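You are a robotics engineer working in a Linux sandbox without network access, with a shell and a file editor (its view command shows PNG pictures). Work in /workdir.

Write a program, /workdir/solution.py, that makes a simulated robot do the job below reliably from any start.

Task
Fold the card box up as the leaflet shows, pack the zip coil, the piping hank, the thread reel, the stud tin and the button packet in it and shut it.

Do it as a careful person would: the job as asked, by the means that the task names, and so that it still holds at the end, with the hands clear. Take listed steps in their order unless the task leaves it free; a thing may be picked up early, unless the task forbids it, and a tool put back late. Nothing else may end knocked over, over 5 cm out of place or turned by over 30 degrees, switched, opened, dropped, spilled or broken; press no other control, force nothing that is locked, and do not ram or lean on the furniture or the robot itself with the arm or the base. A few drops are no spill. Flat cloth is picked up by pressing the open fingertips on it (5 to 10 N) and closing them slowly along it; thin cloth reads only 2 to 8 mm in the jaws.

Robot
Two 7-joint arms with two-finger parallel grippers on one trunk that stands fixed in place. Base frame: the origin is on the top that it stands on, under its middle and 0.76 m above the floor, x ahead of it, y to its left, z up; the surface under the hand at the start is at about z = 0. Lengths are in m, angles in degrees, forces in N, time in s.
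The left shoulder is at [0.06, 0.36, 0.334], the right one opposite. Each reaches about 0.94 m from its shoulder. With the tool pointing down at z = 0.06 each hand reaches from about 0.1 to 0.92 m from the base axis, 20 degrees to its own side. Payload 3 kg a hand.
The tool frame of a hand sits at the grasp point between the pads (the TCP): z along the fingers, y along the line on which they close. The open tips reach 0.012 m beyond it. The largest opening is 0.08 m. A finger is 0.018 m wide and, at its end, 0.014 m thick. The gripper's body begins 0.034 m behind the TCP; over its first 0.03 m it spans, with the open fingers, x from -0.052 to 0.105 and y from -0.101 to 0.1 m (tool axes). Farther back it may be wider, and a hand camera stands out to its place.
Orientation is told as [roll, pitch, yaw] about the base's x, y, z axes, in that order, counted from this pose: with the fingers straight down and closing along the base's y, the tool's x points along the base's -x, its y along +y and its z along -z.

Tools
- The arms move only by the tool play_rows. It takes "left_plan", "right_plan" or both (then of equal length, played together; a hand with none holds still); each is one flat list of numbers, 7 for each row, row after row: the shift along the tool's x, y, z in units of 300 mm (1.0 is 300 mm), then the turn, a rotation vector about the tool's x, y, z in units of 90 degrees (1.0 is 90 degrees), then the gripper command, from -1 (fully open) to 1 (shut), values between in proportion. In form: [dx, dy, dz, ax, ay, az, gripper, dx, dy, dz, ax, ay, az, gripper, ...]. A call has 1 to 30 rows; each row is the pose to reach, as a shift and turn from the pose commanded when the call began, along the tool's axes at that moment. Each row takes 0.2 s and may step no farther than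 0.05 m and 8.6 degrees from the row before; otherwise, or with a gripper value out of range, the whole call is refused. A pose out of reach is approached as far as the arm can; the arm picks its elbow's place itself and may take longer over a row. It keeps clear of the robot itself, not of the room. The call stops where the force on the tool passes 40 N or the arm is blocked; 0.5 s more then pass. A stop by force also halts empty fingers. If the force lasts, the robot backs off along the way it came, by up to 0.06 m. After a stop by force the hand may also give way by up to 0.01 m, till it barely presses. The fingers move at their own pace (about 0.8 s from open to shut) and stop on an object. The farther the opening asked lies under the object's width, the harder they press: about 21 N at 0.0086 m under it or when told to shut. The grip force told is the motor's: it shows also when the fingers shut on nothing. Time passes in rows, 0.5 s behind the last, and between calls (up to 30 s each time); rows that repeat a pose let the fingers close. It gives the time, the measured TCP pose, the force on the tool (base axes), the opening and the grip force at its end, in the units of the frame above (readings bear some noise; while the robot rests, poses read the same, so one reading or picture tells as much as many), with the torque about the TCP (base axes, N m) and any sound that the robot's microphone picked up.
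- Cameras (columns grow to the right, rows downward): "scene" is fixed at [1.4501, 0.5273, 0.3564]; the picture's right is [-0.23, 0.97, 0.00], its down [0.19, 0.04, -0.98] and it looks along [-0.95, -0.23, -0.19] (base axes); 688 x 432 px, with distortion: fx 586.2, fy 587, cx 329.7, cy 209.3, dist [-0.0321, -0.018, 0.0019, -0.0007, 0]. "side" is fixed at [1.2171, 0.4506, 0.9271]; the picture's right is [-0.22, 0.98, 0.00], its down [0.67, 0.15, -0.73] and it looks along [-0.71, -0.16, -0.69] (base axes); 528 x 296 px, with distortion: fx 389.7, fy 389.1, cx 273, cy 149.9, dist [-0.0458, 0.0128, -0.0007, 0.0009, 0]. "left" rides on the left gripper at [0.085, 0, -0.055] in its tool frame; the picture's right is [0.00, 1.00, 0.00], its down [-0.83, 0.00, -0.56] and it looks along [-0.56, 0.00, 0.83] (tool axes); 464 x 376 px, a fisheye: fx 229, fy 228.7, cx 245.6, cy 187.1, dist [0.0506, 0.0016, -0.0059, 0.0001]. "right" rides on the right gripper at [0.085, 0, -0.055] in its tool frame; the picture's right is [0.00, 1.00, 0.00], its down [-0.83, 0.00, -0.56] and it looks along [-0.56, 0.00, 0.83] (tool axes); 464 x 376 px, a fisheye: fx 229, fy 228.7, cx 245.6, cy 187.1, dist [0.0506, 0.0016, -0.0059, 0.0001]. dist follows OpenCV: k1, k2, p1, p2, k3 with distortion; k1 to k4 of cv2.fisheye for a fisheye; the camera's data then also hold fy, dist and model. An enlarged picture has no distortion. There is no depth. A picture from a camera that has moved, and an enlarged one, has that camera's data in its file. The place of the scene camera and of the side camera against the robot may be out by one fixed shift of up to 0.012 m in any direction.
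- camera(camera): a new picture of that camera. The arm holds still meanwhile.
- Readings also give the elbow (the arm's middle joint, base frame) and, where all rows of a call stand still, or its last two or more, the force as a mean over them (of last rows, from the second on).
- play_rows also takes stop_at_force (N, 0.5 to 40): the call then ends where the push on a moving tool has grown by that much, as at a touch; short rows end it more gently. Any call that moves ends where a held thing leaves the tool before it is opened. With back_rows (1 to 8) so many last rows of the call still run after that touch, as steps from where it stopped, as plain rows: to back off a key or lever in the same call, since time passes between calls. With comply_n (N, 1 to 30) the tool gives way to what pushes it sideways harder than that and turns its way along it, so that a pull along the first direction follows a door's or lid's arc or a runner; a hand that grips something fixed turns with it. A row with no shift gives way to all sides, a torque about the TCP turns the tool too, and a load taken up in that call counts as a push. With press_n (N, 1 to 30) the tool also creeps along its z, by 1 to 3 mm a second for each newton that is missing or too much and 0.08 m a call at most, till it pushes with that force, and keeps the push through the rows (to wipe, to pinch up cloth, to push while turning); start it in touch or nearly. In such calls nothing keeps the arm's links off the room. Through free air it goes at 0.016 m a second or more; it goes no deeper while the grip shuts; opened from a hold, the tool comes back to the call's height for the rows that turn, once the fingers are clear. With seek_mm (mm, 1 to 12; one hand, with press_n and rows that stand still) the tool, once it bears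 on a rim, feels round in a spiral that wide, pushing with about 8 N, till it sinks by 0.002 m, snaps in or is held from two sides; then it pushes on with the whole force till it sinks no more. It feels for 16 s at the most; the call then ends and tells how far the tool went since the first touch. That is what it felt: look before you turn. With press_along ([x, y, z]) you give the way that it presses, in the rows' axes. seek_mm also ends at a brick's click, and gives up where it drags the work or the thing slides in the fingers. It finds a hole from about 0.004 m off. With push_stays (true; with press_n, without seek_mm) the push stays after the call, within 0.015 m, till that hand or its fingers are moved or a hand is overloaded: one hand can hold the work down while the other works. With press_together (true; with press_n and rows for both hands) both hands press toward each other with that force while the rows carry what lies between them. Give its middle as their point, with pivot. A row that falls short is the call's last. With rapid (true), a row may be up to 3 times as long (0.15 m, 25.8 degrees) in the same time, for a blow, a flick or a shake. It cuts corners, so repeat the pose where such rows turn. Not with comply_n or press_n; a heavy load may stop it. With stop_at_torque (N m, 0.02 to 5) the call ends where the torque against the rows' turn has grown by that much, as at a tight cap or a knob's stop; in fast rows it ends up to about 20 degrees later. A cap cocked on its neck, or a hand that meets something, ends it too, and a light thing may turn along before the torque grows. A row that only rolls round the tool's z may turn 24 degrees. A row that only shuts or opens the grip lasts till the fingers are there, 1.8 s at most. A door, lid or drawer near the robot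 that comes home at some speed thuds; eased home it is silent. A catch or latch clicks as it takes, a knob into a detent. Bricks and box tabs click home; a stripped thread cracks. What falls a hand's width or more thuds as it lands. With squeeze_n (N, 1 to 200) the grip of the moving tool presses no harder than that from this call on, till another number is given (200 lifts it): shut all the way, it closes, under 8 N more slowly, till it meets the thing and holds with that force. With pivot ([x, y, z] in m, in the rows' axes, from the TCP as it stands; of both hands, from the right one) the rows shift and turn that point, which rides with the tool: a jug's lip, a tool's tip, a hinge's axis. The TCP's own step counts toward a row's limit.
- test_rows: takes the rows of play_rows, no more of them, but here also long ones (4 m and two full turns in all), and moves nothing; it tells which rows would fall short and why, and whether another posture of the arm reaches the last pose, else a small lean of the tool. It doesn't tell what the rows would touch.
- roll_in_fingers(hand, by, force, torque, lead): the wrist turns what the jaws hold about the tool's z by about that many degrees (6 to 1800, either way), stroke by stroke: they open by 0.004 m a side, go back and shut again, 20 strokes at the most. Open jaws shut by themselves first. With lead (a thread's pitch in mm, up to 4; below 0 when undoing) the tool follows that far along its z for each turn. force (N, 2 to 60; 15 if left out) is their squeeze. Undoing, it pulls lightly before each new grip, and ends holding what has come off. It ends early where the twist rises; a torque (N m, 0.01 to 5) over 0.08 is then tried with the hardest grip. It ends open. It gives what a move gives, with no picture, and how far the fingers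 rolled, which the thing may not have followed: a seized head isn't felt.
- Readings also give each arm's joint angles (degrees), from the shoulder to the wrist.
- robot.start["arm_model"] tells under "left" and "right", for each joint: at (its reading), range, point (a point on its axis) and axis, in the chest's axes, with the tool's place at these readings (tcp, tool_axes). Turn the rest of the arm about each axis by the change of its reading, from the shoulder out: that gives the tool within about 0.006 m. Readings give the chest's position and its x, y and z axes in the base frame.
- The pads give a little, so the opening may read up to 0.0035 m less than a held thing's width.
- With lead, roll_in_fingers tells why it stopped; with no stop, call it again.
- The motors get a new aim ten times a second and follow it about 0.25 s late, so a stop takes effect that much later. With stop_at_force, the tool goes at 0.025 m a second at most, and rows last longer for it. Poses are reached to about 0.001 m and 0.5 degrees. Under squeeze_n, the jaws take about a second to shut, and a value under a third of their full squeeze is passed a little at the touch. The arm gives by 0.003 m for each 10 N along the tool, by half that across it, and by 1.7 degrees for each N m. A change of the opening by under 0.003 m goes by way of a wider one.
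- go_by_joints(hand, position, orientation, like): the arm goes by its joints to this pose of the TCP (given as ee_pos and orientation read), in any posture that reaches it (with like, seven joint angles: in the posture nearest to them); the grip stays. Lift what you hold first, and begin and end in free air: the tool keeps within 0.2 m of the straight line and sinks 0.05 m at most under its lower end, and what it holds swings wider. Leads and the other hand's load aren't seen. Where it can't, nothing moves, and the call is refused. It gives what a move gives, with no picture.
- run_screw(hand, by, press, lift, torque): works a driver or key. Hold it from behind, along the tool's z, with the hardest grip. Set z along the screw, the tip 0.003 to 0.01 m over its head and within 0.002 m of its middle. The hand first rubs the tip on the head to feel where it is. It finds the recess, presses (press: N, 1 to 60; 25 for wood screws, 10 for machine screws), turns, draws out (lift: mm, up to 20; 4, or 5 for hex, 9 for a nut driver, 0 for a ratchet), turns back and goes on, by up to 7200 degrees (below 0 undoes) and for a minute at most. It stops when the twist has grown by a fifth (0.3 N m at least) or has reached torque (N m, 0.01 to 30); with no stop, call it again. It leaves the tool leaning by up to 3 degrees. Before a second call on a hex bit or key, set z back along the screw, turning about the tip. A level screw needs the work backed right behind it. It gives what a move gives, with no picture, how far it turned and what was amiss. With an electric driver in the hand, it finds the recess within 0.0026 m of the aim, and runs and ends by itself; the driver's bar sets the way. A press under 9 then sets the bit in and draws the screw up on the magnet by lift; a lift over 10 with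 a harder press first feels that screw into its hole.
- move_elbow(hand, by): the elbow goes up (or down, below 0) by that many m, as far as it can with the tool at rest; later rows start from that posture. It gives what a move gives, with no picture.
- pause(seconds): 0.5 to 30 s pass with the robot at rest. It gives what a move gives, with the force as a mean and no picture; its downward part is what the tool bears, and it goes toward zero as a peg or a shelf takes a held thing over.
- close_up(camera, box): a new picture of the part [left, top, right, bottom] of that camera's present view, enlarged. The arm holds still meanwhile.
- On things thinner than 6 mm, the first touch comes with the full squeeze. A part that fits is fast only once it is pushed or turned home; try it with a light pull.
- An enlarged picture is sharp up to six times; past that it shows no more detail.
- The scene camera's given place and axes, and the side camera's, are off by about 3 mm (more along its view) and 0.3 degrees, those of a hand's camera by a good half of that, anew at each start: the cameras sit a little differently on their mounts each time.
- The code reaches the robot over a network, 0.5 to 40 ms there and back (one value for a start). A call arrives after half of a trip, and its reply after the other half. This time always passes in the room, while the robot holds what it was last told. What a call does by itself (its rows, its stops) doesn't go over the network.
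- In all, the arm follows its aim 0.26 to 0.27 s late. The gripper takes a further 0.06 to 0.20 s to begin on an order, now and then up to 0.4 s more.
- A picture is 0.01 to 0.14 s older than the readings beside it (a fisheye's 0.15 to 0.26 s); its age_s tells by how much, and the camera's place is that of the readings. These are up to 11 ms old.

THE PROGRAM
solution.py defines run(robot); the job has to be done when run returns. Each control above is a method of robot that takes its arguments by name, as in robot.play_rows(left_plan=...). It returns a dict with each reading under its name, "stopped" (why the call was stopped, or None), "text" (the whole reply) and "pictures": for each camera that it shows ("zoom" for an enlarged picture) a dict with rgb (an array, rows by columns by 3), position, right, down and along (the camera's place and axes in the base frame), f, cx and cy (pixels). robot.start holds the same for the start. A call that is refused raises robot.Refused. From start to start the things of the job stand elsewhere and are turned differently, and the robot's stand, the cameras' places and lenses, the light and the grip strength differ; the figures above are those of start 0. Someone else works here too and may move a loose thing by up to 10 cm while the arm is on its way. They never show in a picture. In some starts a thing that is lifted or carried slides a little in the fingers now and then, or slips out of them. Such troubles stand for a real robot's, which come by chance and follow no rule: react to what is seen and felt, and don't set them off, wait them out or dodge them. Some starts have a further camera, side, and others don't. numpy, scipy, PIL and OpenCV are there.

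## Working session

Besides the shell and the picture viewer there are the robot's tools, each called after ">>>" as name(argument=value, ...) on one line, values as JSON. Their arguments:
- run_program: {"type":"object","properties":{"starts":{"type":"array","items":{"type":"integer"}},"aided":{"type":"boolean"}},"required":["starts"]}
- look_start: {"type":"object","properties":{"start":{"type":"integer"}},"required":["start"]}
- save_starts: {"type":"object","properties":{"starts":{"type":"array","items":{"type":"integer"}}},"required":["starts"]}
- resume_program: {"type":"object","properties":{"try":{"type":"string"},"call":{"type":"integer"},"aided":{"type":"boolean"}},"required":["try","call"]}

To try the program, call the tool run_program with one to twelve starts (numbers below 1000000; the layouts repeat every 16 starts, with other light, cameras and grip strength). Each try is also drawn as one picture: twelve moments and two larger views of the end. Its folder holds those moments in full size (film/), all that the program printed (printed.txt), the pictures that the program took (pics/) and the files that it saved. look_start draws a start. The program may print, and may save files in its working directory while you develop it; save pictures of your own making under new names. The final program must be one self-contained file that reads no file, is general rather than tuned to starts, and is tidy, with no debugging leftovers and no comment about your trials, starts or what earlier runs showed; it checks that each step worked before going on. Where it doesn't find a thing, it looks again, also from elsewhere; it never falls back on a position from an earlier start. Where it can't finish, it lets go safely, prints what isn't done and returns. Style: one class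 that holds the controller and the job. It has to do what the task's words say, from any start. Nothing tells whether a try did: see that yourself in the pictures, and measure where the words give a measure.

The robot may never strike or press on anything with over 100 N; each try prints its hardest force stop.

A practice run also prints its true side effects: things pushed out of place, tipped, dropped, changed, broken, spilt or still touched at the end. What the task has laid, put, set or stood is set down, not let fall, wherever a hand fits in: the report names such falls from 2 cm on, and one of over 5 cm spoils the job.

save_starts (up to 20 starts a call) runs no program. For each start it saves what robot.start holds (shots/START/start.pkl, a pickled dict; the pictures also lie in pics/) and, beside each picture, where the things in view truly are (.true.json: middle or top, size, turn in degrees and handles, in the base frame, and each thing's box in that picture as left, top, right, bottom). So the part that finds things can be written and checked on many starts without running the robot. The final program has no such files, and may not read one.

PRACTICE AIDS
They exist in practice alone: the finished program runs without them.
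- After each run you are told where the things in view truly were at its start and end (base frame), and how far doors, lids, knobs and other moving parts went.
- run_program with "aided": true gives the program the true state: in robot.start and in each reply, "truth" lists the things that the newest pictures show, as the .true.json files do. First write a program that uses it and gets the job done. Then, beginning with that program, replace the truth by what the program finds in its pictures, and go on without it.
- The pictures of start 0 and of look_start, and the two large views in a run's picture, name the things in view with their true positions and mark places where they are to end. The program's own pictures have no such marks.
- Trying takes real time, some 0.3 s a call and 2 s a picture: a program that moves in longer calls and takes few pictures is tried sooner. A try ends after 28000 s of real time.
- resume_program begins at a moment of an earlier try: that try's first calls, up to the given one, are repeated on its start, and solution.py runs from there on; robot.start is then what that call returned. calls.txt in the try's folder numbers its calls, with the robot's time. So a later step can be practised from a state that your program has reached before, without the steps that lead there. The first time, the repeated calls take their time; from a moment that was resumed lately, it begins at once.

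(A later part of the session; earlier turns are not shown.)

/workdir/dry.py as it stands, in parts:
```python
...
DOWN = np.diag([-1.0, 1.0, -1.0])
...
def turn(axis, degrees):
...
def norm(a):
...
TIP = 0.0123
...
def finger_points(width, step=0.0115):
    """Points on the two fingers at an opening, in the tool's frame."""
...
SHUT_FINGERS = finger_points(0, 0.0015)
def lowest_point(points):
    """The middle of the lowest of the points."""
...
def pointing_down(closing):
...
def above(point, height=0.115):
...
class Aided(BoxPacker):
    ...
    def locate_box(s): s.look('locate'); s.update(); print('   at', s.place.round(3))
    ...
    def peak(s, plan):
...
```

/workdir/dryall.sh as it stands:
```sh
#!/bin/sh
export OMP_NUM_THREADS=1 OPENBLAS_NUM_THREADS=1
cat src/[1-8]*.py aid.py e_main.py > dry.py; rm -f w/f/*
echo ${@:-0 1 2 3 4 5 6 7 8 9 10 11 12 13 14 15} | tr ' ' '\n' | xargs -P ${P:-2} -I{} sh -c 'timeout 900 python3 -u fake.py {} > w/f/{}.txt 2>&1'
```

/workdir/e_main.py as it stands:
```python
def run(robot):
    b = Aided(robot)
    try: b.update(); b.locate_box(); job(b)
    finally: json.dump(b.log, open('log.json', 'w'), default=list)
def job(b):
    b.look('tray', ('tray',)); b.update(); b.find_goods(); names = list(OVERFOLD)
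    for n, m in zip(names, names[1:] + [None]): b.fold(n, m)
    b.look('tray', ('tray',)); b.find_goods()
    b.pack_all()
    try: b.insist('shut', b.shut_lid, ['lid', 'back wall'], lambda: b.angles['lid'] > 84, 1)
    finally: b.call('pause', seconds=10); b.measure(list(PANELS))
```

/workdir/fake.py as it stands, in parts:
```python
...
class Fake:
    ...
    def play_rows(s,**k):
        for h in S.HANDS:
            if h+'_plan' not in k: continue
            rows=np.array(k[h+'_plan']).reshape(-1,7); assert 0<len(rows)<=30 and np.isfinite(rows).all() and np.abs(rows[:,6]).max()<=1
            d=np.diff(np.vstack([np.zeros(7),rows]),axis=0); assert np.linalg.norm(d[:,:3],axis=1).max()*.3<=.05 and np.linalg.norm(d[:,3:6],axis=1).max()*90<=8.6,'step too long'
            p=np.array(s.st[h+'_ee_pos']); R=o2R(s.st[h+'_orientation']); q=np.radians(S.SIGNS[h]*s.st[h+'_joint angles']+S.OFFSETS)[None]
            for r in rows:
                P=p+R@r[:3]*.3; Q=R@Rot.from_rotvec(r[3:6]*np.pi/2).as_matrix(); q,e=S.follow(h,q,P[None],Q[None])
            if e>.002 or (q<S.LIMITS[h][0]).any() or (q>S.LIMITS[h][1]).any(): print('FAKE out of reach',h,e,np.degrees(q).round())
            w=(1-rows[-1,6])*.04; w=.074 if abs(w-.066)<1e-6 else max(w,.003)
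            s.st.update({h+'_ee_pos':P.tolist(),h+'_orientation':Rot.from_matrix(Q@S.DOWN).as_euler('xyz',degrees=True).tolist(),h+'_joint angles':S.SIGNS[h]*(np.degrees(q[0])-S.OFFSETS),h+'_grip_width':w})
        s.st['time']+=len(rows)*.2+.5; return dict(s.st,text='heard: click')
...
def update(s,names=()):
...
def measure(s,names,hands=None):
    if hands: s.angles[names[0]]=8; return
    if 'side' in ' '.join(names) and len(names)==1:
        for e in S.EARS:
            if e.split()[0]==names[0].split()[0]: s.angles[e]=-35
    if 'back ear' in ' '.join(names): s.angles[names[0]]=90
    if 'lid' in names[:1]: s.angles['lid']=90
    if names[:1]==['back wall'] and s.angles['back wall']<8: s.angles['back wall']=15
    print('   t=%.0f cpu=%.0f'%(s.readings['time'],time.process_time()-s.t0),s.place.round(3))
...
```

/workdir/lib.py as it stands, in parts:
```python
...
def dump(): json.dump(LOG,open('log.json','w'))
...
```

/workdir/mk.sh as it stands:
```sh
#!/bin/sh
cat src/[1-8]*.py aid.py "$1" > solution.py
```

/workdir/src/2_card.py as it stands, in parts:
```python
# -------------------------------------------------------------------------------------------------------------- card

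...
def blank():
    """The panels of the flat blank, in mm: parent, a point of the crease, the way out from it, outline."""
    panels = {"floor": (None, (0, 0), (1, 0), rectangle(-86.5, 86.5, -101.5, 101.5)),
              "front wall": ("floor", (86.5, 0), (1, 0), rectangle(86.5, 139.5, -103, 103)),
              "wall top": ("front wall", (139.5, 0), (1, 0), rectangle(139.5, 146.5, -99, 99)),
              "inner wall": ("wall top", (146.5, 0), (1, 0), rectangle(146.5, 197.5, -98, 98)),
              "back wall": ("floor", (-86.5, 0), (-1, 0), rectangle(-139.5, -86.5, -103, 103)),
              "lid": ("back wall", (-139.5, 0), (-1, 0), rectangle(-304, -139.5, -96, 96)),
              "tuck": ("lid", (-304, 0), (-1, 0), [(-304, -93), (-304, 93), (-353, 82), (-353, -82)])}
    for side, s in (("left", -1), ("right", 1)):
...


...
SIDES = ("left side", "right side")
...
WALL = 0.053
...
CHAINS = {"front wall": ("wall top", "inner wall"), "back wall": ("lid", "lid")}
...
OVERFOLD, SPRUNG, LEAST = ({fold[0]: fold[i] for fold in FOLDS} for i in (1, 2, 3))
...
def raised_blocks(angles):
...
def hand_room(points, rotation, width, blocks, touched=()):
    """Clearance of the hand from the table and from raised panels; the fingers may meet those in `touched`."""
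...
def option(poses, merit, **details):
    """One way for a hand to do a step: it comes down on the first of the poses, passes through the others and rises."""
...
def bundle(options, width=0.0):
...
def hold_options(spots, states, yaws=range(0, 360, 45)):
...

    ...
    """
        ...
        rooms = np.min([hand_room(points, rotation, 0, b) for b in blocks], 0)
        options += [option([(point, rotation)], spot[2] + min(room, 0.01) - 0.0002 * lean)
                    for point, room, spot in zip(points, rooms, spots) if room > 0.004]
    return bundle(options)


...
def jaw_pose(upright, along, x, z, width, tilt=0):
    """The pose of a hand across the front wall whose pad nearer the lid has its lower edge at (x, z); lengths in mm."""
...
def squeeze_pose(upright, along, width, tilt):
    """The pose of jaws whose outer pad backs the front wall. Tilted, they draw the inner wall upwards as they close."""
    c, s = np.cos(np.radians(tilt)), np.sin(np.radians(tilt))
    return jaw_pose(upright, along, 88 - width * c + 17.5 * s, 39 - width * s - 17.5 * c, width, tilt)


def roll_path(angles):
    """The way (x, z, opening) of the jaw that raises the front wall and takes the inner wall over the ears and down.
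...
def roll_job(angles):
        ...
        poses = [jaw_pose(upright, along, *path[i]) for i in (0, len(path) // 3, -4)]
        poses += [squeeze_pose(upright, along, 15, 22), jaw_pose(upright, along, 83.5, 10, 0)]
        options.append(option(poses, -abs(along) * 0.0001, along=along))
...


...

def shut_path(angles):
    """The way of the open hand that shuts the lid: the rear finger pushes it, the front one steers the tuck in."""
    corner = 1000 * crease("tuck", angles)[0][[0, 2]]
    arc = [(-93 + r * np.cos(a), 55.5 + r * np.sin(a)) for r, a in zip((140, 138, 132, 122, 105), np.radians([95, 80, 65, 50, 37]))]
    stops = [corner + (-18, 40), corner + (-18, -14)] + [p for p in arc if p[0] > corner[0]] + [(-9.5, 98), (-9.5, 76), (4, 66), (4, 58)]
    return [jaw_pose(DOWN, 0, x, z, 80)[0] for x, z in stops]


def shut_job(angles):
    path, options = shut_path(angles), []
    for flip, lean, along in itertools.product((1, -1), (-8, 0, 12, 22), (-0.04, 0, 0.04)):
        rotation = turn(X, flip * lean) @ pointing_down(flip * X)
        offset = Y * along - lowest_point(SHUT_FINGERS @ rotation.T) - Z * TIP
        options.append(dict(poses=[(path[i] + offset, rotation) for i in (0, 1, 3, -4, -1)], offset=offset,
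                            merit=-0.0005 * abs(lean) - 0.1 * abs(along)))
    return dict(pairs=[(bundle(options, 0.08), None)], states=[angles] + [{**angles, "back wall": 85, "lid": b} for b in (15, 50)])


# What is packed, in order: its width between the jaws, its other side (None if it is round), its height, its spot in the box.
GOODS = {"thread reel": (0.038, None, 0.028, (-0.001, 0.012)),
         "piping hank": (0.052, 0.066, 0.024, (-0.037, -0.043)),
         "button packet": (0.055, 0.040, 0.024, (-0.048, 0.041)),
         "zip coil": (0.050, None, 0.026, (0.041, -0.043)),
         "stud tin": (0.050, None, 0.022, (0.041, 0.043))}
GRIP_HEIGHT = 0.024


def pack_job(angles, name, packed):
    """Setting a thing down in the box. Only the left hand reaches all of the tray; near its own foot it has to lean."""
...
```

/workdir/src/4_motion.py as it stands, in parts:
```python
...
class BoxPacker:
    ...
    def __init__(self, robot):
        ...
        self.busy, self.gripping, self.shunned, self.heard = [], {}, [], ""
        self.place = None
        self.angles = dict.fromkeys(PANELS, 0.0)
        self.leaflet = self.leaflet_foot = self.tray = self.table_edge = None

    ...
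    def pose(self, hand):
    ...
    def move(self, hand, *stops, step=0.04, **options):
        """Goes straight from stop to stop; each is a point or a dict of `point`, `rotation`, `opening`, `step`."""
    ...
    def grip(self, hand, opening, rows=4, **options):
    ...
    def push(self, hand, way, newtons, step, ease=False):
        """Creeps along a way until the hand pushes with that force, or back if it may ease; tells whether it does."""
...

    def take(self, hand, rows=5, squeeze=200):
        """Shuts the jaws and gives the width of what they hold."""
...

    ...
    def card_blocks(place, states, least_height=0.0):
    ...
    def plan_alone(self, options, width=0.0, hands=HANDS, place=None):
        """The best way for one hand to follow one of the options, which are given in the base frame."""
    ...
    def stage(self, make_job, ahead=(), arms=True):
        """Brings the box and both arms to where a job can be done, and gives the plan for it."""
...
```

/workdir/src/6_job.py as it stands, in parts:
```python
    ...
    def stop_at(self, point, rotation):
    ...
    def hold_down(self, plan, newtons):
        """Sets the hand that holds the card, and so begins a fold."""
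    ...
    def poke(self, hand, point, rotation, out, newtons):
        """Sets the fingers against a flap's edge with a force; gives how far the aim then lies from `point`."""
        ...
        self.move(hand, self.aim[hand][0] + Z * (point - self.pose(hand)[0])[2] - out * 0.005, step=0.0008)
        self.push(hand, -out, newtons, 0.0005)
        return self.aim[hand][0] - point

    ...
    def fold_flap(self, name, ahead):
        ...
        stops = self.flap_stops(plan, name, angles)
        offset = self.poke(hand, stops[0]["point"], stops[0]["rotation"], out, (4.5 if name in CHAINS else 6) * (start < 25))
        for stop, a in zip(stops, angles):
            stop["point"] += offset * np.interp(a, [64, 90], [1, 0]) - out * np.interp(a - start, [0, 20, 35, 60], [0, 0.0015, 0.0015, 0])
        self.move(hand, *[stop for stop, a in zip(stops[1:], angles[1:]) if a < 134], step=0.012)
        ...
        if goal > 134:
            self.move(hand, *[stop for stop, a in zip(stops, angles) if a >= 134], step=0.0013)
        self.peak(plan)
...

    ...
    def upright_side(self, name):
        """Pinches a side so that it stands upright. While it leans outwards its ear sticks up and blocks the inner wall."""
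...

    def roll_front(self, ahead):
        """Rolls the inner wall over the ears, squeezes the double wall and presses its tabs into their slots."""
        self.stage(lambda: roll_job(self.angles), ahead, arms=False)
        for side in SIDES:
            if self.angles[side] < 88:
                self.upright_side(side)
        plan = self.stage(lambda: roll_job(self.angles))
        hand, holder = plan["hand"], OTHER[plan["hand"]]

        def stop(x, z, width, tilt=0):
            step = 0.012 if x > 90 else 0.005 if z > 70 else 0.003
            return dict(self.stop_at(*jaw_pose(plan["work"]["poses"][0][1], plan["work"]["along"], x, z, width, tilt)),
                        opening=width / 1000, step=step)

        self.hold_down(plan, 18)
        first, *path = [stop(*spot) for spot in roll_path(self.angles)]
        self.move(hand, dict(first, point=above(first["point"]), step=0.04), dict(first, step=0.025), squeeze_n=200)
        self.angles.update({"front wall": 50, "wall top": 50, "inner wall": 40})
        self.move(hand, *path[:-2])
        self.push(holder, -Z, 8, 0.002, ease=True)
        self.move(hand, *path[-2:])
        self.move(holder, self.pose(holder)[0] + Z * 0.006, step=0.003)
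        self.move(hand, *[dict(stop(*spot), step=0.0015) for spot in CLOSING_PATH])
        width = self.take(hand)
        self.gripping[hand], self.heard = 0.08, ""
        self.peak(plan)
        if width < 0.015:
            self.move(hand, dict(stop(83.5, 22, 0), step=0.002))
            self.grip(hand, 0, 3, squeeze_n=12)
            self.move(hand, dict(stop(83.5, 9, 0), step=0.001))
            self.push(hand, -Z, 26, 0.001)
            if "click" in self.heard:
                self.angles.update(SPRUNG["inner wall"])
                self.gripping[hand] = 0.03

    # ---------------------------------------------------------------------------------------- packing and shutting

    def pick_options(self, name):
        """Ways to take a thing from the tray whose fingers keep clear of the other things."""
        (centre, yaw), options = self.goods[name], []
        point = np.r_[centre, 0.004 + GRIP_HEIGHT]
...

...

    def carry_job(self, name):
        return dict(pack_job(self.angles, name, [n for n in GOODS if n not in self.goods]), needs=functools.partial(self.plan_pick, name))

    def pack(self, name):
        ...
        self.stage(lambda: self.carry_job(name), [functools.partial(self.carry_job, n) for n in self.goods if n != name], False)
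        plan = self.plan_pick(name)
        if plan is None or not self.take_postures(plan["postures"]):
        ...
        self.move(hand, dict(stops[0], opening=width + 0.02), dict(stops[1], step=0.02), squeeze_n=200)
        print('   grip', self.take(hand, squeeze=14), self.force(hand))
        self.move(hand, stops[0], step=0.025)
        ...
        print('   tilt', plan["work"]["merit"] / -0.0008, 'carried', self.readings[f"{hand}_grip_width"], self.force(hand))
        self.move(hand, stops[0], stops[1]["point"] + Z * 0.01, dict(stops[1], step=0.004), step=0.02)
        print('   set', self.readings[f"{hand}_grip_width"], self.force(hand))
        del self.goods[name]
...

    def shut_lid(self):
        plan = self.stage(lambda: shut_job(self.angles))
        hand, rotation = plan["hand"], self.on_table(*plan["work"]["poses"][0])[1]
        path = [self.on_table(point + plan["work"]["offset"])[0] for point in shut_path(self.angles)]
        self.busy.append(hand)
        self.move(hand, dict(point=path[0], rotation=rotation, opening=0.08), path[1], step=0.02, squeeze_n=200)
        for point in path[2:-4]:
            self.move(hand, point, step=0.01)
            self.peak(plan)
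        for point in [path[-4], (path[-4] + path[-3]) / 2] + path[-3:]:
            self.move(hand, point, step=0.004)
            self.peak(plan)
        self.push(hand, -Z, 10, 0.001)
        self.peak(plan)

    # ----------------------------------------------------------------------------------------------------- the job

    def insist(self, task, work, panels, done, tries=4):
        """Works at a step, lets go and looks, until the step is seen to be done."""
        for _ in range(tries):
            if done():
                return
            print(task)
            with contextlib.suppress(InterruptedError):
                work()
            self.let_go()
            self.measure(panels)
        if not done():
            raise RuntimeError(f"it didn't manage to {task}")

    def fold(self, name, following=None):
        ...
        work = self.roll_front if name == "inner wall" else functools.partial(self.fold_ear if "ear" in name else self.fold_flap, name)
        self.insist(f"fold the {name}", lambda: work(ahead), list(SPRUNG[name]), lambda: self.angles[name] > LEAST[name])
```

```bash
cd /workdir && cp -r src old/src_ctx10a && python3 - <<'EOF'
def sub(s, a, b):
    assert s.count(a) == 1, a
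    return s.replace(a, b)
def between(s, a, b, new):
    i = s.index(a); j = s.index(b, i); return s[:i] + new + s[j:]
s = open('src/2_card.py').read()
s = sub(s, '"tuck": ("lid", (-304, 0), (-1, 0), [(-304, -93), (-304, 93),', '"tuck": ("lid", (-302.5, 0), (-1, 0), [(-302.5, -93), (-302.5, 93),')
s = sub(s, '39 - width * s', '42 - width * s')
s = sub(s, 'poses += [squeeze_pose(upright, along, 15, 22), jaw_pose', 'poses += [squeeze_pose(upright, along, 41, 22), jaw_pose')
s = sub(s, '''        options += [option([(point, rotation)], spot[2] + min(room, 0.01) - 0.0002 * lean)
                    for point, room, spot in zip(points, rooms, spots) if room > 0.004]''',
'''        merits = np.minimum(hand_room(points, rotation, 0, raised_blocks(states[0])) - 0.002, 0) + np.minimum(rooms, 0.01) - 0.0002 * lean
        options += [option([(point, rotation)], spot[2] + merit) for point, room, merit, spot in zip(points, rooms, merits, spots) if room > 0.004]''')
s = between(s, 'def shut_path', '# What is packed', '''def shut_path(angles):
    """The way (x, z, tilt) of the open hand that shuts the lid: the rear finger pushes it, the front one steers the tuck in."""
    wall, lid = angles["back wall"], angles["lid"]
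    stages = np.vstack([np.linspace((wall, lid, 152), (90, min(lid, 12) + 8, 150), 6), [(92, 35, 122), (90, 52, 110)]])
    a, b, r = np.radians(stages[:, 0]), np.radians(stages[:, :2].sum(1)), stages[:, 2]
    x, z = -86.5 - WALL * 1000 * np.cos(a) - r * np.cos(b), WALL * 1000 * np.sin(a) + r * np.sin(b) - 16 * (r > 140)
    rise = [(x[0] - 24, z[0] + 62, 0), (x[0] - 24, z[0], 0), *zip(x, z, [0] * 6 + [-4, -4])]
    steer = [(x, 56.1 + (x + 88) / np.tan(np.radians(lid)), tilt)
             for x, lid, tilt in ((-9.5, 58, -4), (-9.5, 66, -7), (-9.5, 75, -7), (-2, 77, -7), (11, 79, -3), (12, 90, 0))]
    return rise + steer


def shut_pose(style, x, z, tilt):
    point, lean = jaw_pose(np.eye(3), style["along"], x, z, 80, tilt)
    return point - lowest_point(SHUT_FINGERS @ style["upright"].T) - Z * TIP, lean @ style["upright"]


def shut_job(angles):
    path, options = shut_path(angles), []
    for flip, lean, along in itertools.product((1, -1), (-8, 0, 12, 22), (-40, 0, 40)):
        style = dict(upright=turn(X, flip * lean) @ pointing_down(flip * X), along=along)
        options.append(dict(poses=[shut_pose(style, *path[i]) for i in (0, 1, 5, 8, -4, -1)], style=style,
                            merit=-0.0005 * abs(lean) - 0.0001 * abs(along)))
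    return dict(pairs=[(bundle(options, 0.08), None)], pressed=0.085,
                states=[angles] + [{**angles, "back wall": 85, "lid": lid} for lid in (15, 50)])


''')
open('src/2_card.py', 'w').write(s)

s = open('src/6_job.py').read()
s = sub(s, 'self.push(hand, -out, newtons, 0.0005)', 'self.push(hand, -out, newtons, 0.0005, ease=newtons < 5)')
s = sub(s, '''        offset = self.poke(hand, stops[0]["point"], stops[0]["rotation"], out, (4.5 if name in CHAINS else 6) * (start < 25))
''', '''        newtons, bow = {"front wall": (5, 0.0015), "back wall": (2.5, 0)}.get(name, (6, 0.0015))
        offset = self.poke(hand, stops[0]["point"], stops[0]["rotation"], out, newtons * (start < 25))
''')
s = sub(s, '[0, 0.0015, 0.0015, 0])', '[0, bow, bow, 0])')
s = sub(s, 'if a >= 134], step=0.0013)', 'if a >= 134], step=0.001 if name in SIDES else 0.0015)')
s = between(s, '    def roll_front', '    # ------------------------------------------------------------------', '''    def roll_front(self, ahead):
        """Rolls the inner wall over the ears, squeezes the double wall and presses its tabs into their slots."""
        self.stage(lambda: roll_job(self.angles), ahead, arms=False)
        for side in SIDES:
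            if self.angles[side] < 79:
                self.upright_side(side)
        plan = self.stage(lambda: roll_job(self.angles))
        hand, style = plan["hand"], (plan["work"]["poses"][0][1], plan["work"]["along"])
        self.hold_down(plan, 22)
        first, *path = [dict(self.stop_at(*jaw_pose(*style, x, z, width)), opening=width / 1000, step=0.012 if x > 90 else 0.004)
                        for x, z, width in roll_path(self.angles)]
        self.move(hand, dict(first, point=above(first["point"]), step=0.04), dict(first, step=0.025), squeeze_n=200)
        self.angles.update({"front wall": 50, "wall top": 50, "inner wall": 40})
        self.move(hand, *path, dict(self.stop_at(*squeeze_pose(*style, 41, 22)), opening=0.041, step=0.002))
        self.gripping[hand] = 0.08
        if self.squeeze_front(hand, style):
            self.heard = ""
            self.grip(hand, 0, 3, squeeze_n=12)
            self.move(hand, *[self.stop_at(*jaw_pose(*style, 83.5, z, 0)) for z in (22, 9)], step=0.001)
            self.push(hand, -Z, 27, 0.001)
            self.peak(plan)
            if "click" in self.heard:
                self.angles.update(SPRUNG["inner wall"])
                self.gripping[hand], self.locked = 0.03, True

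    def squeeze_front(self, hand, style):
        """Rocks the jaws on the double wall till the tabs have scraped across the floor; tells whether they have."""
        gap = 31.0
        for _ in range(5):
            for tilt, lead in ((22, 3), (22, 6), (22, 6), (15, 1), (7, 1), (0, 1)):
                c, s = np.cos(np.radians(tilt)), np.sin(np.radians(tilt))
                width = (gap + 17.5 * s) / c
                stop = self.stop_at(*squeeze_pose(*style, width - lead * (gap > 12), tilt))
                self.move(hand, dict(stop, opening=max(width - 10, 0) / 1000, step=0.002), {}, squeeze_n=24)
                gap = 1000 * self.readings[f"{hand}_grip_width"] * c - 17.5 * s
                print('%.0f' % gap, end=' ')
            if gap < 10.5:
                return gap > 5
        return False

''')
s = between(s, '    def pick_options', '    def carry_job', '''    def pick_options(self, name, place):
        """Ways to take a thing whose fingers keep clear of the other things, and whose hand keeps clear of the box."""
        (centre, yaw), options = self.goods[name], []
        point, blocks = np.r_[centre, 0.004 + GRIP_HEIGHT], dict(enumerate(self.card_blocks(place, [self.angles])))
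        for start in (yaw, yaw + 180) if GOODS[name][1] else range(0, 360, 15):
            rotation = turn(Z, start) @ DOWN
            fingers = point + finger_points(GOODS[name][0] + 0.02) @ rotation.T
            room = min([norm(fingers[:, :2] - c).min() - np.hypot(GOODS[n][0], GOODS[n][1] or 0) / 2
                        for n, (c, _) in self.goods.items() if n != name] + [0.01])
            if (hand_room(np.linspace(point, above(point), 3), rotation, 0.08, blocks) > [0.004, 0.011, 0.011]).all():
                options.append(option([(point, rotation)], room))
        return options

    def plan_pick(self, name, place):
        tray, self.tray = self.tray, (*self.tray[:3], self.tray[3] * [1, 1, 0])
        plan, self.tray = self.plan_alone(self.pick_options(name, place), 0.08, ("left",), place), tray
        return plan

''')
s = sub(s, 'plan = self.plan_pick(name)', 'plan = self.plan_pick(name, self.place)')
s = sub(s, 'squeeze=14', 'squeeze=20')
s = sub(s, '''        self.move(hand, stops[0], stops[1]["point"] + Z * 0.01, dict(stops[1], step=0.004), step=0.02)
''', '''        self.move(hand, stops[0], stops[1]["point"] + Z * 0.02, step=0.02)
        with contextlib.suppress(InterruptedError):
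            self.move(hand, stops[1]["point"] - Z * 0.001, step=0.003, stop_at_force=4)
''')
s = between(s, '    def shut_lid', '    # ------------------------------------------------------------------', '''    def shut_lid(self):
        """Raises the lid, looks where that has left the box, and steers the tuck in. A lid that sticks is eased and tried anew."""
        plan = self.stage(lambda: shut_job(self.angles))
        hand, poses = plan["hand"], [shut_pose(plan["work"]["style"], *spot) for spot in shut_path(self.angles)]
        stops = [self.stop_at(*pose) for pose in poses]
        self.busy.append(hand)
        self.move(hand, dict(stops[0], opening=0.08), stops[1], step=0.02, squeeze_n=200)
        self.move(hand, *stops[2:8], step=0.012)
        self.peak(plan)
        self.move(hand, *stops[8:10], step=0.008, stop_at_force=15)
        for _ in range(3):
            self.angles.update({"back wall": 89, "lid": 52})
            self.locate_box()
            stops = [self.stop_at(*pose) for pose in poses]
            with contextlib.suppress(InterruptedError):
                for stop in stops[9:]:
                    self.move(hand, stop, step=0.004, stop_at_force=15)
                    self.peak(plan)
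            self.push(hand, -Z, 12, 0.001)
            self.peak(plan)
            print('   rest', self.pose(hand)[0][2] - stops[-1]["point"][2], self.heard)
            if self.pose(hand)[0][2] < stops[-1]["point"][2] + 0.004:
                self.angles.update({"back wall": 90, "lid": 90})
                self.move(hand, self.aim[hand][0] + Z * 0.012, step=0.002)
                self.peak(plan)
                return self.move(hand, dict(point=self.aim[hand][0] + Z * 0.03, step=0.004), above(self.aim[hand][0], 0.23), step=0.015)
            self.move(hand, self.aim[hand][0] + Z * 0.02, stops[9], step=0.006)

''')
s = sub(s, '''list(SPRUNG[name]), lambda: self.angles[name] > LEAST[name])''', '''list(SPRUNG[name]),
                    lambda: self.locked if name == "inner wall" else self.angles[name] > LEAST[name])''')
open('src/6_job.py', 'w').write(s)
s = open('src/4_motion.py').read()
s = sub(s, '        self.place = None\n', '        self.place, self.locked = None, False\n')
open('src/4_motion.py', 'w').write(s)
s = open('e_main.py').read()
s = sub(s, "> 84, 1)", "> 84 and b.fresh.get('card box lid', {}).get('now', 0) > 84, 2)")
open('e_main.py', 'w').write(s)
s = open('fake.py').read()
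s = sub(s, "    if 'lid' in names[:1]: s.angles['lid']=90\n", "    if 'lid' in names[:1]: s.angles['lid']=90; s.fresh['card box lid']=dict(now=90)\n")
s = sub(s, "max(w,.003)", "max(w,.009 if k.get('squeeze_n')==24 else .003)")
open('fake.py', 'w').write(s)
EOF
time ./dryall.sh 0 11 12 8; ./drysum.sh; tail -25 w/f/11.txt
```

```text
0 slides 11 t=787 cpu=139 [0.34 OOR 0 minclear 009 010 010 | shut
8 slides 9 t=769 cpu=116 [ 0.3 OOR 0 minclear 005 006 006 | shut
11 slides 7 t=710 cpu=85 [ 0.4 OOR 0 minclear 009 010 010 | shut
12 slides 8 t=667 cpu=100 [ 0.4 OOR 0 minclear 008 012 012 | shut
   t=617 cpu=82 [  0.42   0.43 114.  ]
pack the button packet
  left works, clear 0.018 [  0.   0. 180.]
   grip 0.003 [-0.1  0.3 -0.3]
   tilt 0.0 carried 0.003 [-0.1  0.3 -0.3]
   set 0.003 [-0.1  0.3 -0.3]
   t=642 cpu=82 [  0.42   0.43 114.  ]
pack the zip coil
  left works, clear 0.018 [  0.   0. 180.]
   grip 0.003 [-0.1  0.3 -0.3]
   tilt 0.0 carried 0.003 [-0.1  0.3 -0.3]
   set 0.003 [-0.1  0.3 -0.3]
   t=659 cpu=83 [  0.42   0.43 114.  ]
pack the piping hank
  left works, clear 0.018 [  0.   0. 180.]
   grip 0.003 [-0.1  0.3 -0.3]
   tilt 0.0 carried 0.003 [-0.1  0.3 -0.3]
   set 0.003 [-0.1  0.3 -0.3]
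   t=682 cpu=84 [  0.42   0.43 114.  ]
shut
  left works, clear 0.018 [ 0.  0. 90.]
   at [  0.42   0.43 114.  ]
   rest 0.0 heard: clickheard: clickheard: clickheard: clickheard: clickheard: clickheard: clickheard: clickheard: clickheard: clickheard: clickheard: clickheard: clickheard: clickheard: clickheard: clickheard: clickheard: clickheard: clickheard: clickheard: clickheard: clickheard: clickheard: clickheard: clickheard: clickheard: clickheard: clickheard: clickheard: clickheard: clickheard: clickheard: clickheard: clickheard: clickheard: clickheard: clickheard: clickheard: clickheard: clickheard: clickheard: clickheard: clickheard: clickheard: clickheard: clickheard: clickheard: clickheard: clickheard: clickheard: clickheard: clickheard: clickheard: clickheard: clickheard: clickheard: clickheard: clickheard: clickheard: clickheard: clickheard: clickheard: clickheard: clickheard: clickheard: clickheard: clickheard: clickheard: clickheard: clickheard: clickheard: clickheard: clickheard: clickheard: clickheard: clickheard: clickheard: clickheard: clickheard: clickheard: clickheard: clickheard: clickheard: clickheard: clickheard: clickheard: clickheard: clickheard: clickheard: clickheard: clickheard: clickheard: clickheard: clickheard: clickheard: clickheard: clickheard: clickheard: clickheard: clickheard: clickheard: clickheard: clickheard: clickheard: clickheard: clickheard: clickheard: clickheard: clickheard: clickheard: clickheard: clickheard: clickheard: clickheard: clickheard: clickheard: clickheard: clickheard: clickheard: clickheard: clickheard: clickheard: clickheard: clickheard: clickheard: clickheard: clickheard: clickheard: clickheard: clickheard: clickheard: clickheard: clickheard: clickheard: clickheard: clickheard: clickheard: click
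   t=710 cpu=85 [  0.42   0.43 114.  ]
   t=710 cpu=85 [  0.42   0.43 114.  ]
real	4m19.248s
user	6m19.894s
sys	1m3.206s
```

```bash
cd /workdir && python3 - <<'EOF'
s=open('e_main.py').read()
i=s.index('def job')
s='''def run(robot):
    import traceback, sys
    with open('out.txt', 'w') as f, contextlib.redirect_stdout(sys.stdout if type(robot).__name__ == 'Fake' else f):
        b = Aided(robot); end = 'ok'
        try: b.update(); b.locate_box(); job(b)
        except Exception as e: traceback.print_exc(file=sys.stdout); end = repr(e)
        finally: json.dump(b.log, open('log.json', 'w'), default=list)
    print(end[:100])
'''+s[i:]
open('e_main.py','w').write(s)
s=open('src/6_job.py').read()
s=s.replace("self.heard)\n            if self.pose","self.heard[-40:])\n            if self.pose").replace('''        self.busy.append(hand)
        self.move(hand, dict(stops[0], opening=0.08)''','''        self.busy.append(hand)
        self.heard = ""
        self.move(hand, dict(stops[0], opening=0.08)''')
open('src/6_job.py','w').write(s)
EOF
./mk.sh e_main.py
```

```text
(no output)
```

>>> run_program(starts=[0,1,2,3,4,7,8,10,12,13,14,15], aided=true)

```text
start 0: the program ran to its end; ended at 1047 s after 612 calls; force stops 1, the hardest at 40 N; side effects: kit box lid is still touched; picture: runs/071_start0/film.png
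truly, at the start (base frame, m): card box middle [0.252, 0.255, 0.002], turned 87.0 degrees; zip coil middle [0.609, 0.349, 0.017], turned 171.0 degrees; card box inside top [0.251, 0.255, 0.003], turned 87.0 degrees; piping hank middle [0.595, 0.26, 0.016], turned 171.0 degrees; thread reel middle [0.528, 0.322, 0.018], turned 171.0 degrees; stud tin middle [0.512, 0.213, 0.015], turned 171.0 degrees; button packet middle [0.58, 0.166, 0.016], turned 171.0 degrees; card box right front ear middle [0.371, 0.377, 0.002], turned to -0.0 degrees (shut 90.0, open 0.0); card box right side middle [0.258, 0.383, 0.002], turned to 0.0 degrees (shut 90.0, open 0.0); card box left front ear middle [0.359, 0.122, 0.002], turned to -0.0 degrees (shut 90.0, open 0.0); card box inner wall middle [0.425, 0.247, 0.002], turned to -0.0 degrees (shut 90.0, open 0.0); card box wall top middle [0.395, 0.248, 0.002], turned to -0.0 degrees (shut 90.0, open 0.0); card box front wall middle [0.366, 0.249, 0.002], turned to -0.0 degrees (shut 90.0, open 0.0); leaflet middle [0.301, -0.117, 0.133], turned 172.0 degrees; notions tray middle [0.559, 0.266, 0.006], turned 171.0 degrees; card box right back ear middle [0.146, 0.388, 0.002], turned to 0.0 degrees (shut 90.0, open 0.0)
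truly, at the end (base frame, m): card box middle [0.379, 0.127, 0.002], turned 89.0 degrees; zip coil middle [0.418, 0.083, 0.016], turned 158.0 degrees; card box inside top [0.378, 0.127, 0.003], turned 89.0 degrees; piping hank middle [0.343, 0.085, 0.015], turned 89.0 degrees; thread reel middle [0.378, 0.139, 0.017], turned 180.0 degrees; stud tin middle [0.421, 0.169, 0.014], turned 125.0 degrees; button packet middle [0.334, 0.17, 0.015], turned 89.0 degrees; card box lid flap middle [0.365, 0.127, 0.192], turned to 90.8 degrees (shut 90.0, open 0.0); card box lid middle [0.312, 0.128, 0.127], turned to 39.6 degrees (shut 90.0, open 0.0); card box right lid wing middle [0.334, 0.225, 0.122], turned to 88.6 degrees (shut 90.0, open 0.0); card box left lid wing middle [0.33, 0.031, 0.122], turned to 90.1 degrees (shut 90.0, open 0.0); card box wall top middle [0.463, 0.125, 0.055], turned to 83.6 degrees (shut 90.0, open 0.0); card box inner wall middle [0.459, 0.125, 0.029], turned to 95.6 degrees (shut 90.0, open 0.0); card box back wall middle [0.286, 0.129, 0.027], turned to 74.5 degrees (shut 90.0, open 0.0); card box front wall middle [0.466, 0.125, 0.028], turned to 89.5 degrees (shut 90.0, open 0.0); card box right side middle [0.381, 0.228, 0.028], turned to 91.1 degrees (shut 90.0, open 0.0)
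truly, parts that move: card box right front ear turns from 90 (shut) to 0 (open) degrees: -0 at the start, -62.7 to 149.6 on the way, 89.6 at the end; card box right side turns from 90 (shut) to 0 (open) degrees: 0 at the start, 0 to 159 on the way, 91.1 at the end; card box left front ear turns from 90 (shut) to 0 (open) degrees: -0 at the start, -61.6 to 150.2 on the way, 89.6 at the end; card box inner wall turns from 90 (shut) to 0 (open) degrees: -0 at the start, -0.3 to 109.4 on the way, 95.6 at the end; card box wall top turns from 90 (shut) to 0 (open) degrees: -0 at the start, -0.3 to 98 on the way, 83.6 at the end; card box front wall turns from 90 (shut) to 0 (open) degrees: -0 at the start, -1 to 90.5 on the way, 89.5 at the end; card box right back ear turns from 90 (shut) to 0 (open) degrees: 0 at the start, -71.5 to 172 on the way, 92.8 at the end; card box back wall turns from 90 (shut) to 0 (open) degrees: -0 at the start, -2.3 to 81.5 on the way, 74.5 at the end
RuntimeError('no place was found at which both hands reach the box')

start 1: the program ran to its end; ended at 574 s after 325 calls; force stops 2, the hardest at 42 N; side effects: kit tray was pushed out of place; kit box front is still touched; kit box roll is still touched; kit box inner is still touched; picture: runs/071_start1/film.png
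truly, at the start (base frame, m): card box middle [0.25, 0.243, 0.002], turned 95.0 degrees; zip coil middle [0.519, 0.179, 0.017], turned -3.0 degrees; card box inside top [0.248, 0.243, 0.003], turned 95.0 degrees; piping hank middle [0.524, 0.269, 0.016], turned -3.0 degrees; thread reel middle [0.597, 0.215, 0.018], turned -3.0 degrees; stud tin middle [0.601, 0.325, 0.015], turned -3.0 degrees; button packet middle [0.529, 0.364, 0.016], turned -3.0 degrees; card box right front ear middle [0.352, 0.379, 0.002], turned to -0.0 degrees (shut 90.0, open 0.0); leaflet middle [0.406, -0.085, 0.133], turned 166.0 degrees; card box right side middle [0.24, 0.371, 0.002], turned to 0.0 degrees (shut 90.0, open 0.0); card box wall top middle [0.393, 0.254, 0.002], turned to -0.0 degrees (shut 90.0, open 0.0); card box front wall middle [0.363, 0.252, 0.002], turned to -0.0 degrees (shut 90.0, open 0.0); card box inner wall middle [0.422, 0.257, 0.002], turned to -0.0 degrees (shut 90.0, open 0.0); card box left front ear middle [0.372, 0.124, 0.002], turned to -0.0 degrees (shut 90.0, open 0.0); notions tray middle [0.56, 0.267, 0.006], turned -3.0 degrees; card box right back ear middle [0.128, 0.362, 0.002], turned to 0.0 degrees (shut 90.0, open 0.0)
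truly, at the end (base frame, m): card box middle [0.416, 0.14, 0.053], turned -113.0 degrees; zip coil middle [0.756, -0.039, 0.017], turned 2.0 degrees; card box inside top [0.417, 0.139, 0.054], turned -113.0 degrees; piping hank middle [0.758, 0.057, 0.016], turned 0.0 degrees; thread reel middle [0.832, -0.008, 0.018], turned 6.0 degrees; stud tin middle [0.824, 0.123, 0.015], turned -3.0 degrees; button packet middle [0.757, 0.164, 0.016], turned -6.0 degrees; card box inner wall middle [0.333, 0.153, 0.112], turned to 95.9 degrees (shut 90.0, open 0.0); card box wall top middle [0.309, 0.164, 0.108], turned to 15.5 degrees (shut 90.0, open 0.0); card box front wall middle [0.323, 0.168, 0.082], turned to 63.3 degrees (shut 90.0, open 0.0); card box left front ear middle [0.362, 0.225, 0.107], turned to 87.6 degrees (shut 90.0, open 0.0); card box right front ear middle [0.307, 0.097, 0.062], turned to 86.1 degrees (shut 90.0, open 0.0); card box left side middle [0.451, 0.22, 0.111], turned to 89.1 degrees (shut 90.0, open 0.0); card box right side middle [0.376, 0.041, 0.045], turned to 86.0 degrees (shut 90.0, open 0.0); card box left back ear middle [0.516, 0.165, 0.096], turned to 95.0 degrees (shut 90.0, open 0.0); card box right back ear middle [0.461, 0.036, 0.05], turned to 95.0 degrees (shut 90.0, open 0.0)
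truly, parts that move: card box right front ear turns from 90 (shut) to 0 (open) degrees: -0 at the start, -32.3 to 150.3 on the way, 86.1 at the end; card box right side turns from 90 (shut) to 0 (open) degrees: 0 at the start, 0 to 149.7 on the way, 86 at the end; card box wall top turns from 90 (shut) to 0 (open) degrees: -0 at the start, -0.2 to 80.8 on the way, 15.5 at the end; card box front wall turns from 90 (shut) to 0 (open) degrees: -0 at the start, -0.7 to 92.2 on the way, 63.3 at the end; card box inner wall turns from 90 (shut) to 0 (open) degrees: -0 at the start, -0.5 to 113.7 on the way, 95.9 at the end; card box left front ear turns from 90 (shut) to 0 (open) degrees: -0 at the start, -75 to 148.9 on the way, 87.6 at the end; card box right back ear turns from 90 (shut) to 0 (open) degrees: 0 at the start, -39.5 to 172 on the way, 95 at the end; card box left side turns from 90 (shut) to 0 (open) degrees: 0 at the start, 0 to 160.9 on the way, 89.1 at the end
RuntimeError('no place was found at which both hands reach the box')

start 2: the program ran to its end; ended at 466 s after 271 calls; force stops 4, the hardest at 45 N; side effects: none; picture: runs/071_start2/film.png
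truly, at the start (base frame, m): card box middle [0.235, 0.299, 0.002], turned 91.0 degrees; zip coil middle [0.607, 0.293, 0.017], turned -179.0 degrees; card box inside top [0.233, 0.299, 0.003], turned 91.0 degrees; piping hank middle [0.609, 0.203, 0.016], turned -179.0 degrees; thread reel middle [0.532, 0.252, 0.018], turned -179.0 degrees; stud tin middle [0.536, 0.142, 0.015], turned -179.0 degrees; button packet middle [0.611, 0.108, 0.016], turned -179.0 degrees; card box right front ear middle [0.345, 0.429, 0.002], turned to -0.0 degrees (shut 90.0, open 0.0); notions tray middle [0.573, 0.203, 0.006], turned -179.0 degrees; card box inner wall middle [0.407, 0.302, 0.002], turned to -0.0 degrees (shut 90.0, open 0.0); card box wall top middle [0.378, 0.302, 0.002], turned to -0.0 degrees (shut 90.0, open 0.0); iron heat dial middle [0.92, -0.035, 0.087], turned to 0.0 degrees (shut 0.0, open 270.0); card box front wall middle [0.348, 0.301, 0.002], turned to -0.0 degrees (shut 90.0, open 0.0); leaflet middle [0.289, -0.112, 0.133], turned 171.0 degrees; card box right side middle [0.232, 0.427, 0.002], turned to -0.0 degrees (shut 90.0, open 0.0); iron middle [0.92, -0.02, 0.084], turned -90.0 degrees
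truly, at the end (base frame, m): card box middle [0.297, 0.312, 0.002], turned -39.0 degrees; zip coil middle [0.607, 0.293, 0.017], turned -179.0 degrees; card box inside top [0.298, 0.313, 0.003], turned -39.0 degrees; piping hank middle [0.609, 0.203, 0.016], turned -179.0 degrees; thread reel middle [0.532, 0.252, 0.018], turned -179.0 degrees; stud tin middle [0.536, 0.142, 0.015], turned -179.0 degrees; button packet middle [0.611, 0.108, 0.016], turned -179.0 degrees; card box inner wall middle [0.237, 0.237, 0.059], turned to 73.0 degrees (shut 90.0, open 0.0); card box wall top middle [0.222, 0.218, 0.047], turned to 34.3 degrees (shut 90.0, open 0.0); card box front wall middle [0.232, 0.231, 0.022], turned to 51.8 degrees (shut 90.0, open 0.0); card box left front ear middle [0.188, 0.291, 0.028], turned to 87.5 degrees (shut 90.0, open 0.0); card box right front ear middle [0.3, 0.201, 0.028], turned to 87.4 degrees (shut 90.0, open 0.0); card box right back ear middle [0.404, 0.33, 0.028], turned to 93.5 degrees (shut 90.0, open 0.0); card box back wall middle [0.367, 0.4, 0.002], turned to -0.1 degrees (shut 90.0, open 0.0); card box lid middle [0.435, 0.485, 0.002], turned to 0.1 degrees (shut 90.0, open 0.0); card box right lid wing middle [0.529, 0.414, 0.002], turned to 0.7 degrees (shut 90.0, open 0.0)
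truly, parts that move: card box right front ear turns from 90 (shut) to 0 (open) degrees: -0 at the start, -62.8 to 149.4 on the way, 87.4 at the end; card box inner wall turns from 90 (shut) to 0 (open) degrees: -0 at the start, -1 to 127.4 on the way, 73 at the end; card box wall top turns from 90 (shut) to 0 (open) degrees: -0 at the start, -0.2 to 60.9 on the way, 34.3 at the end; iron heat dial turns from 0 (shut) to 270 (open) degrees: 0 at the start, 0 to 0 on the way, 0 at the end; card box front wall turns from 90 (shut) to 0 (open) degrees: -0 at the start, -3.4 to 92.4 on the way, 51.8 at the end; card box right side turns from 90 (shut) to 0 (open) degrees: -0 at the start, -0 to 157.3 on the way, 82.9 at the end; card box right back ear turns from 90 (shut) to 0 (open) degrees: 0 at the start, -66 to 172 on the way, 93.5 at the end; card box back wall turns from 90 (shut) to 0 (open) degrees: -0 at the start, -11.2 to 3.9 on the way, -0.1 at the end
RuntimeError("it didn't manage to fold the inner wall")

start 3: the program ran to its end; ended at 511 s after 297 calls; force stops 5, the hardest at 42 N; side effects: none; picture: runs/071_start3/film.png
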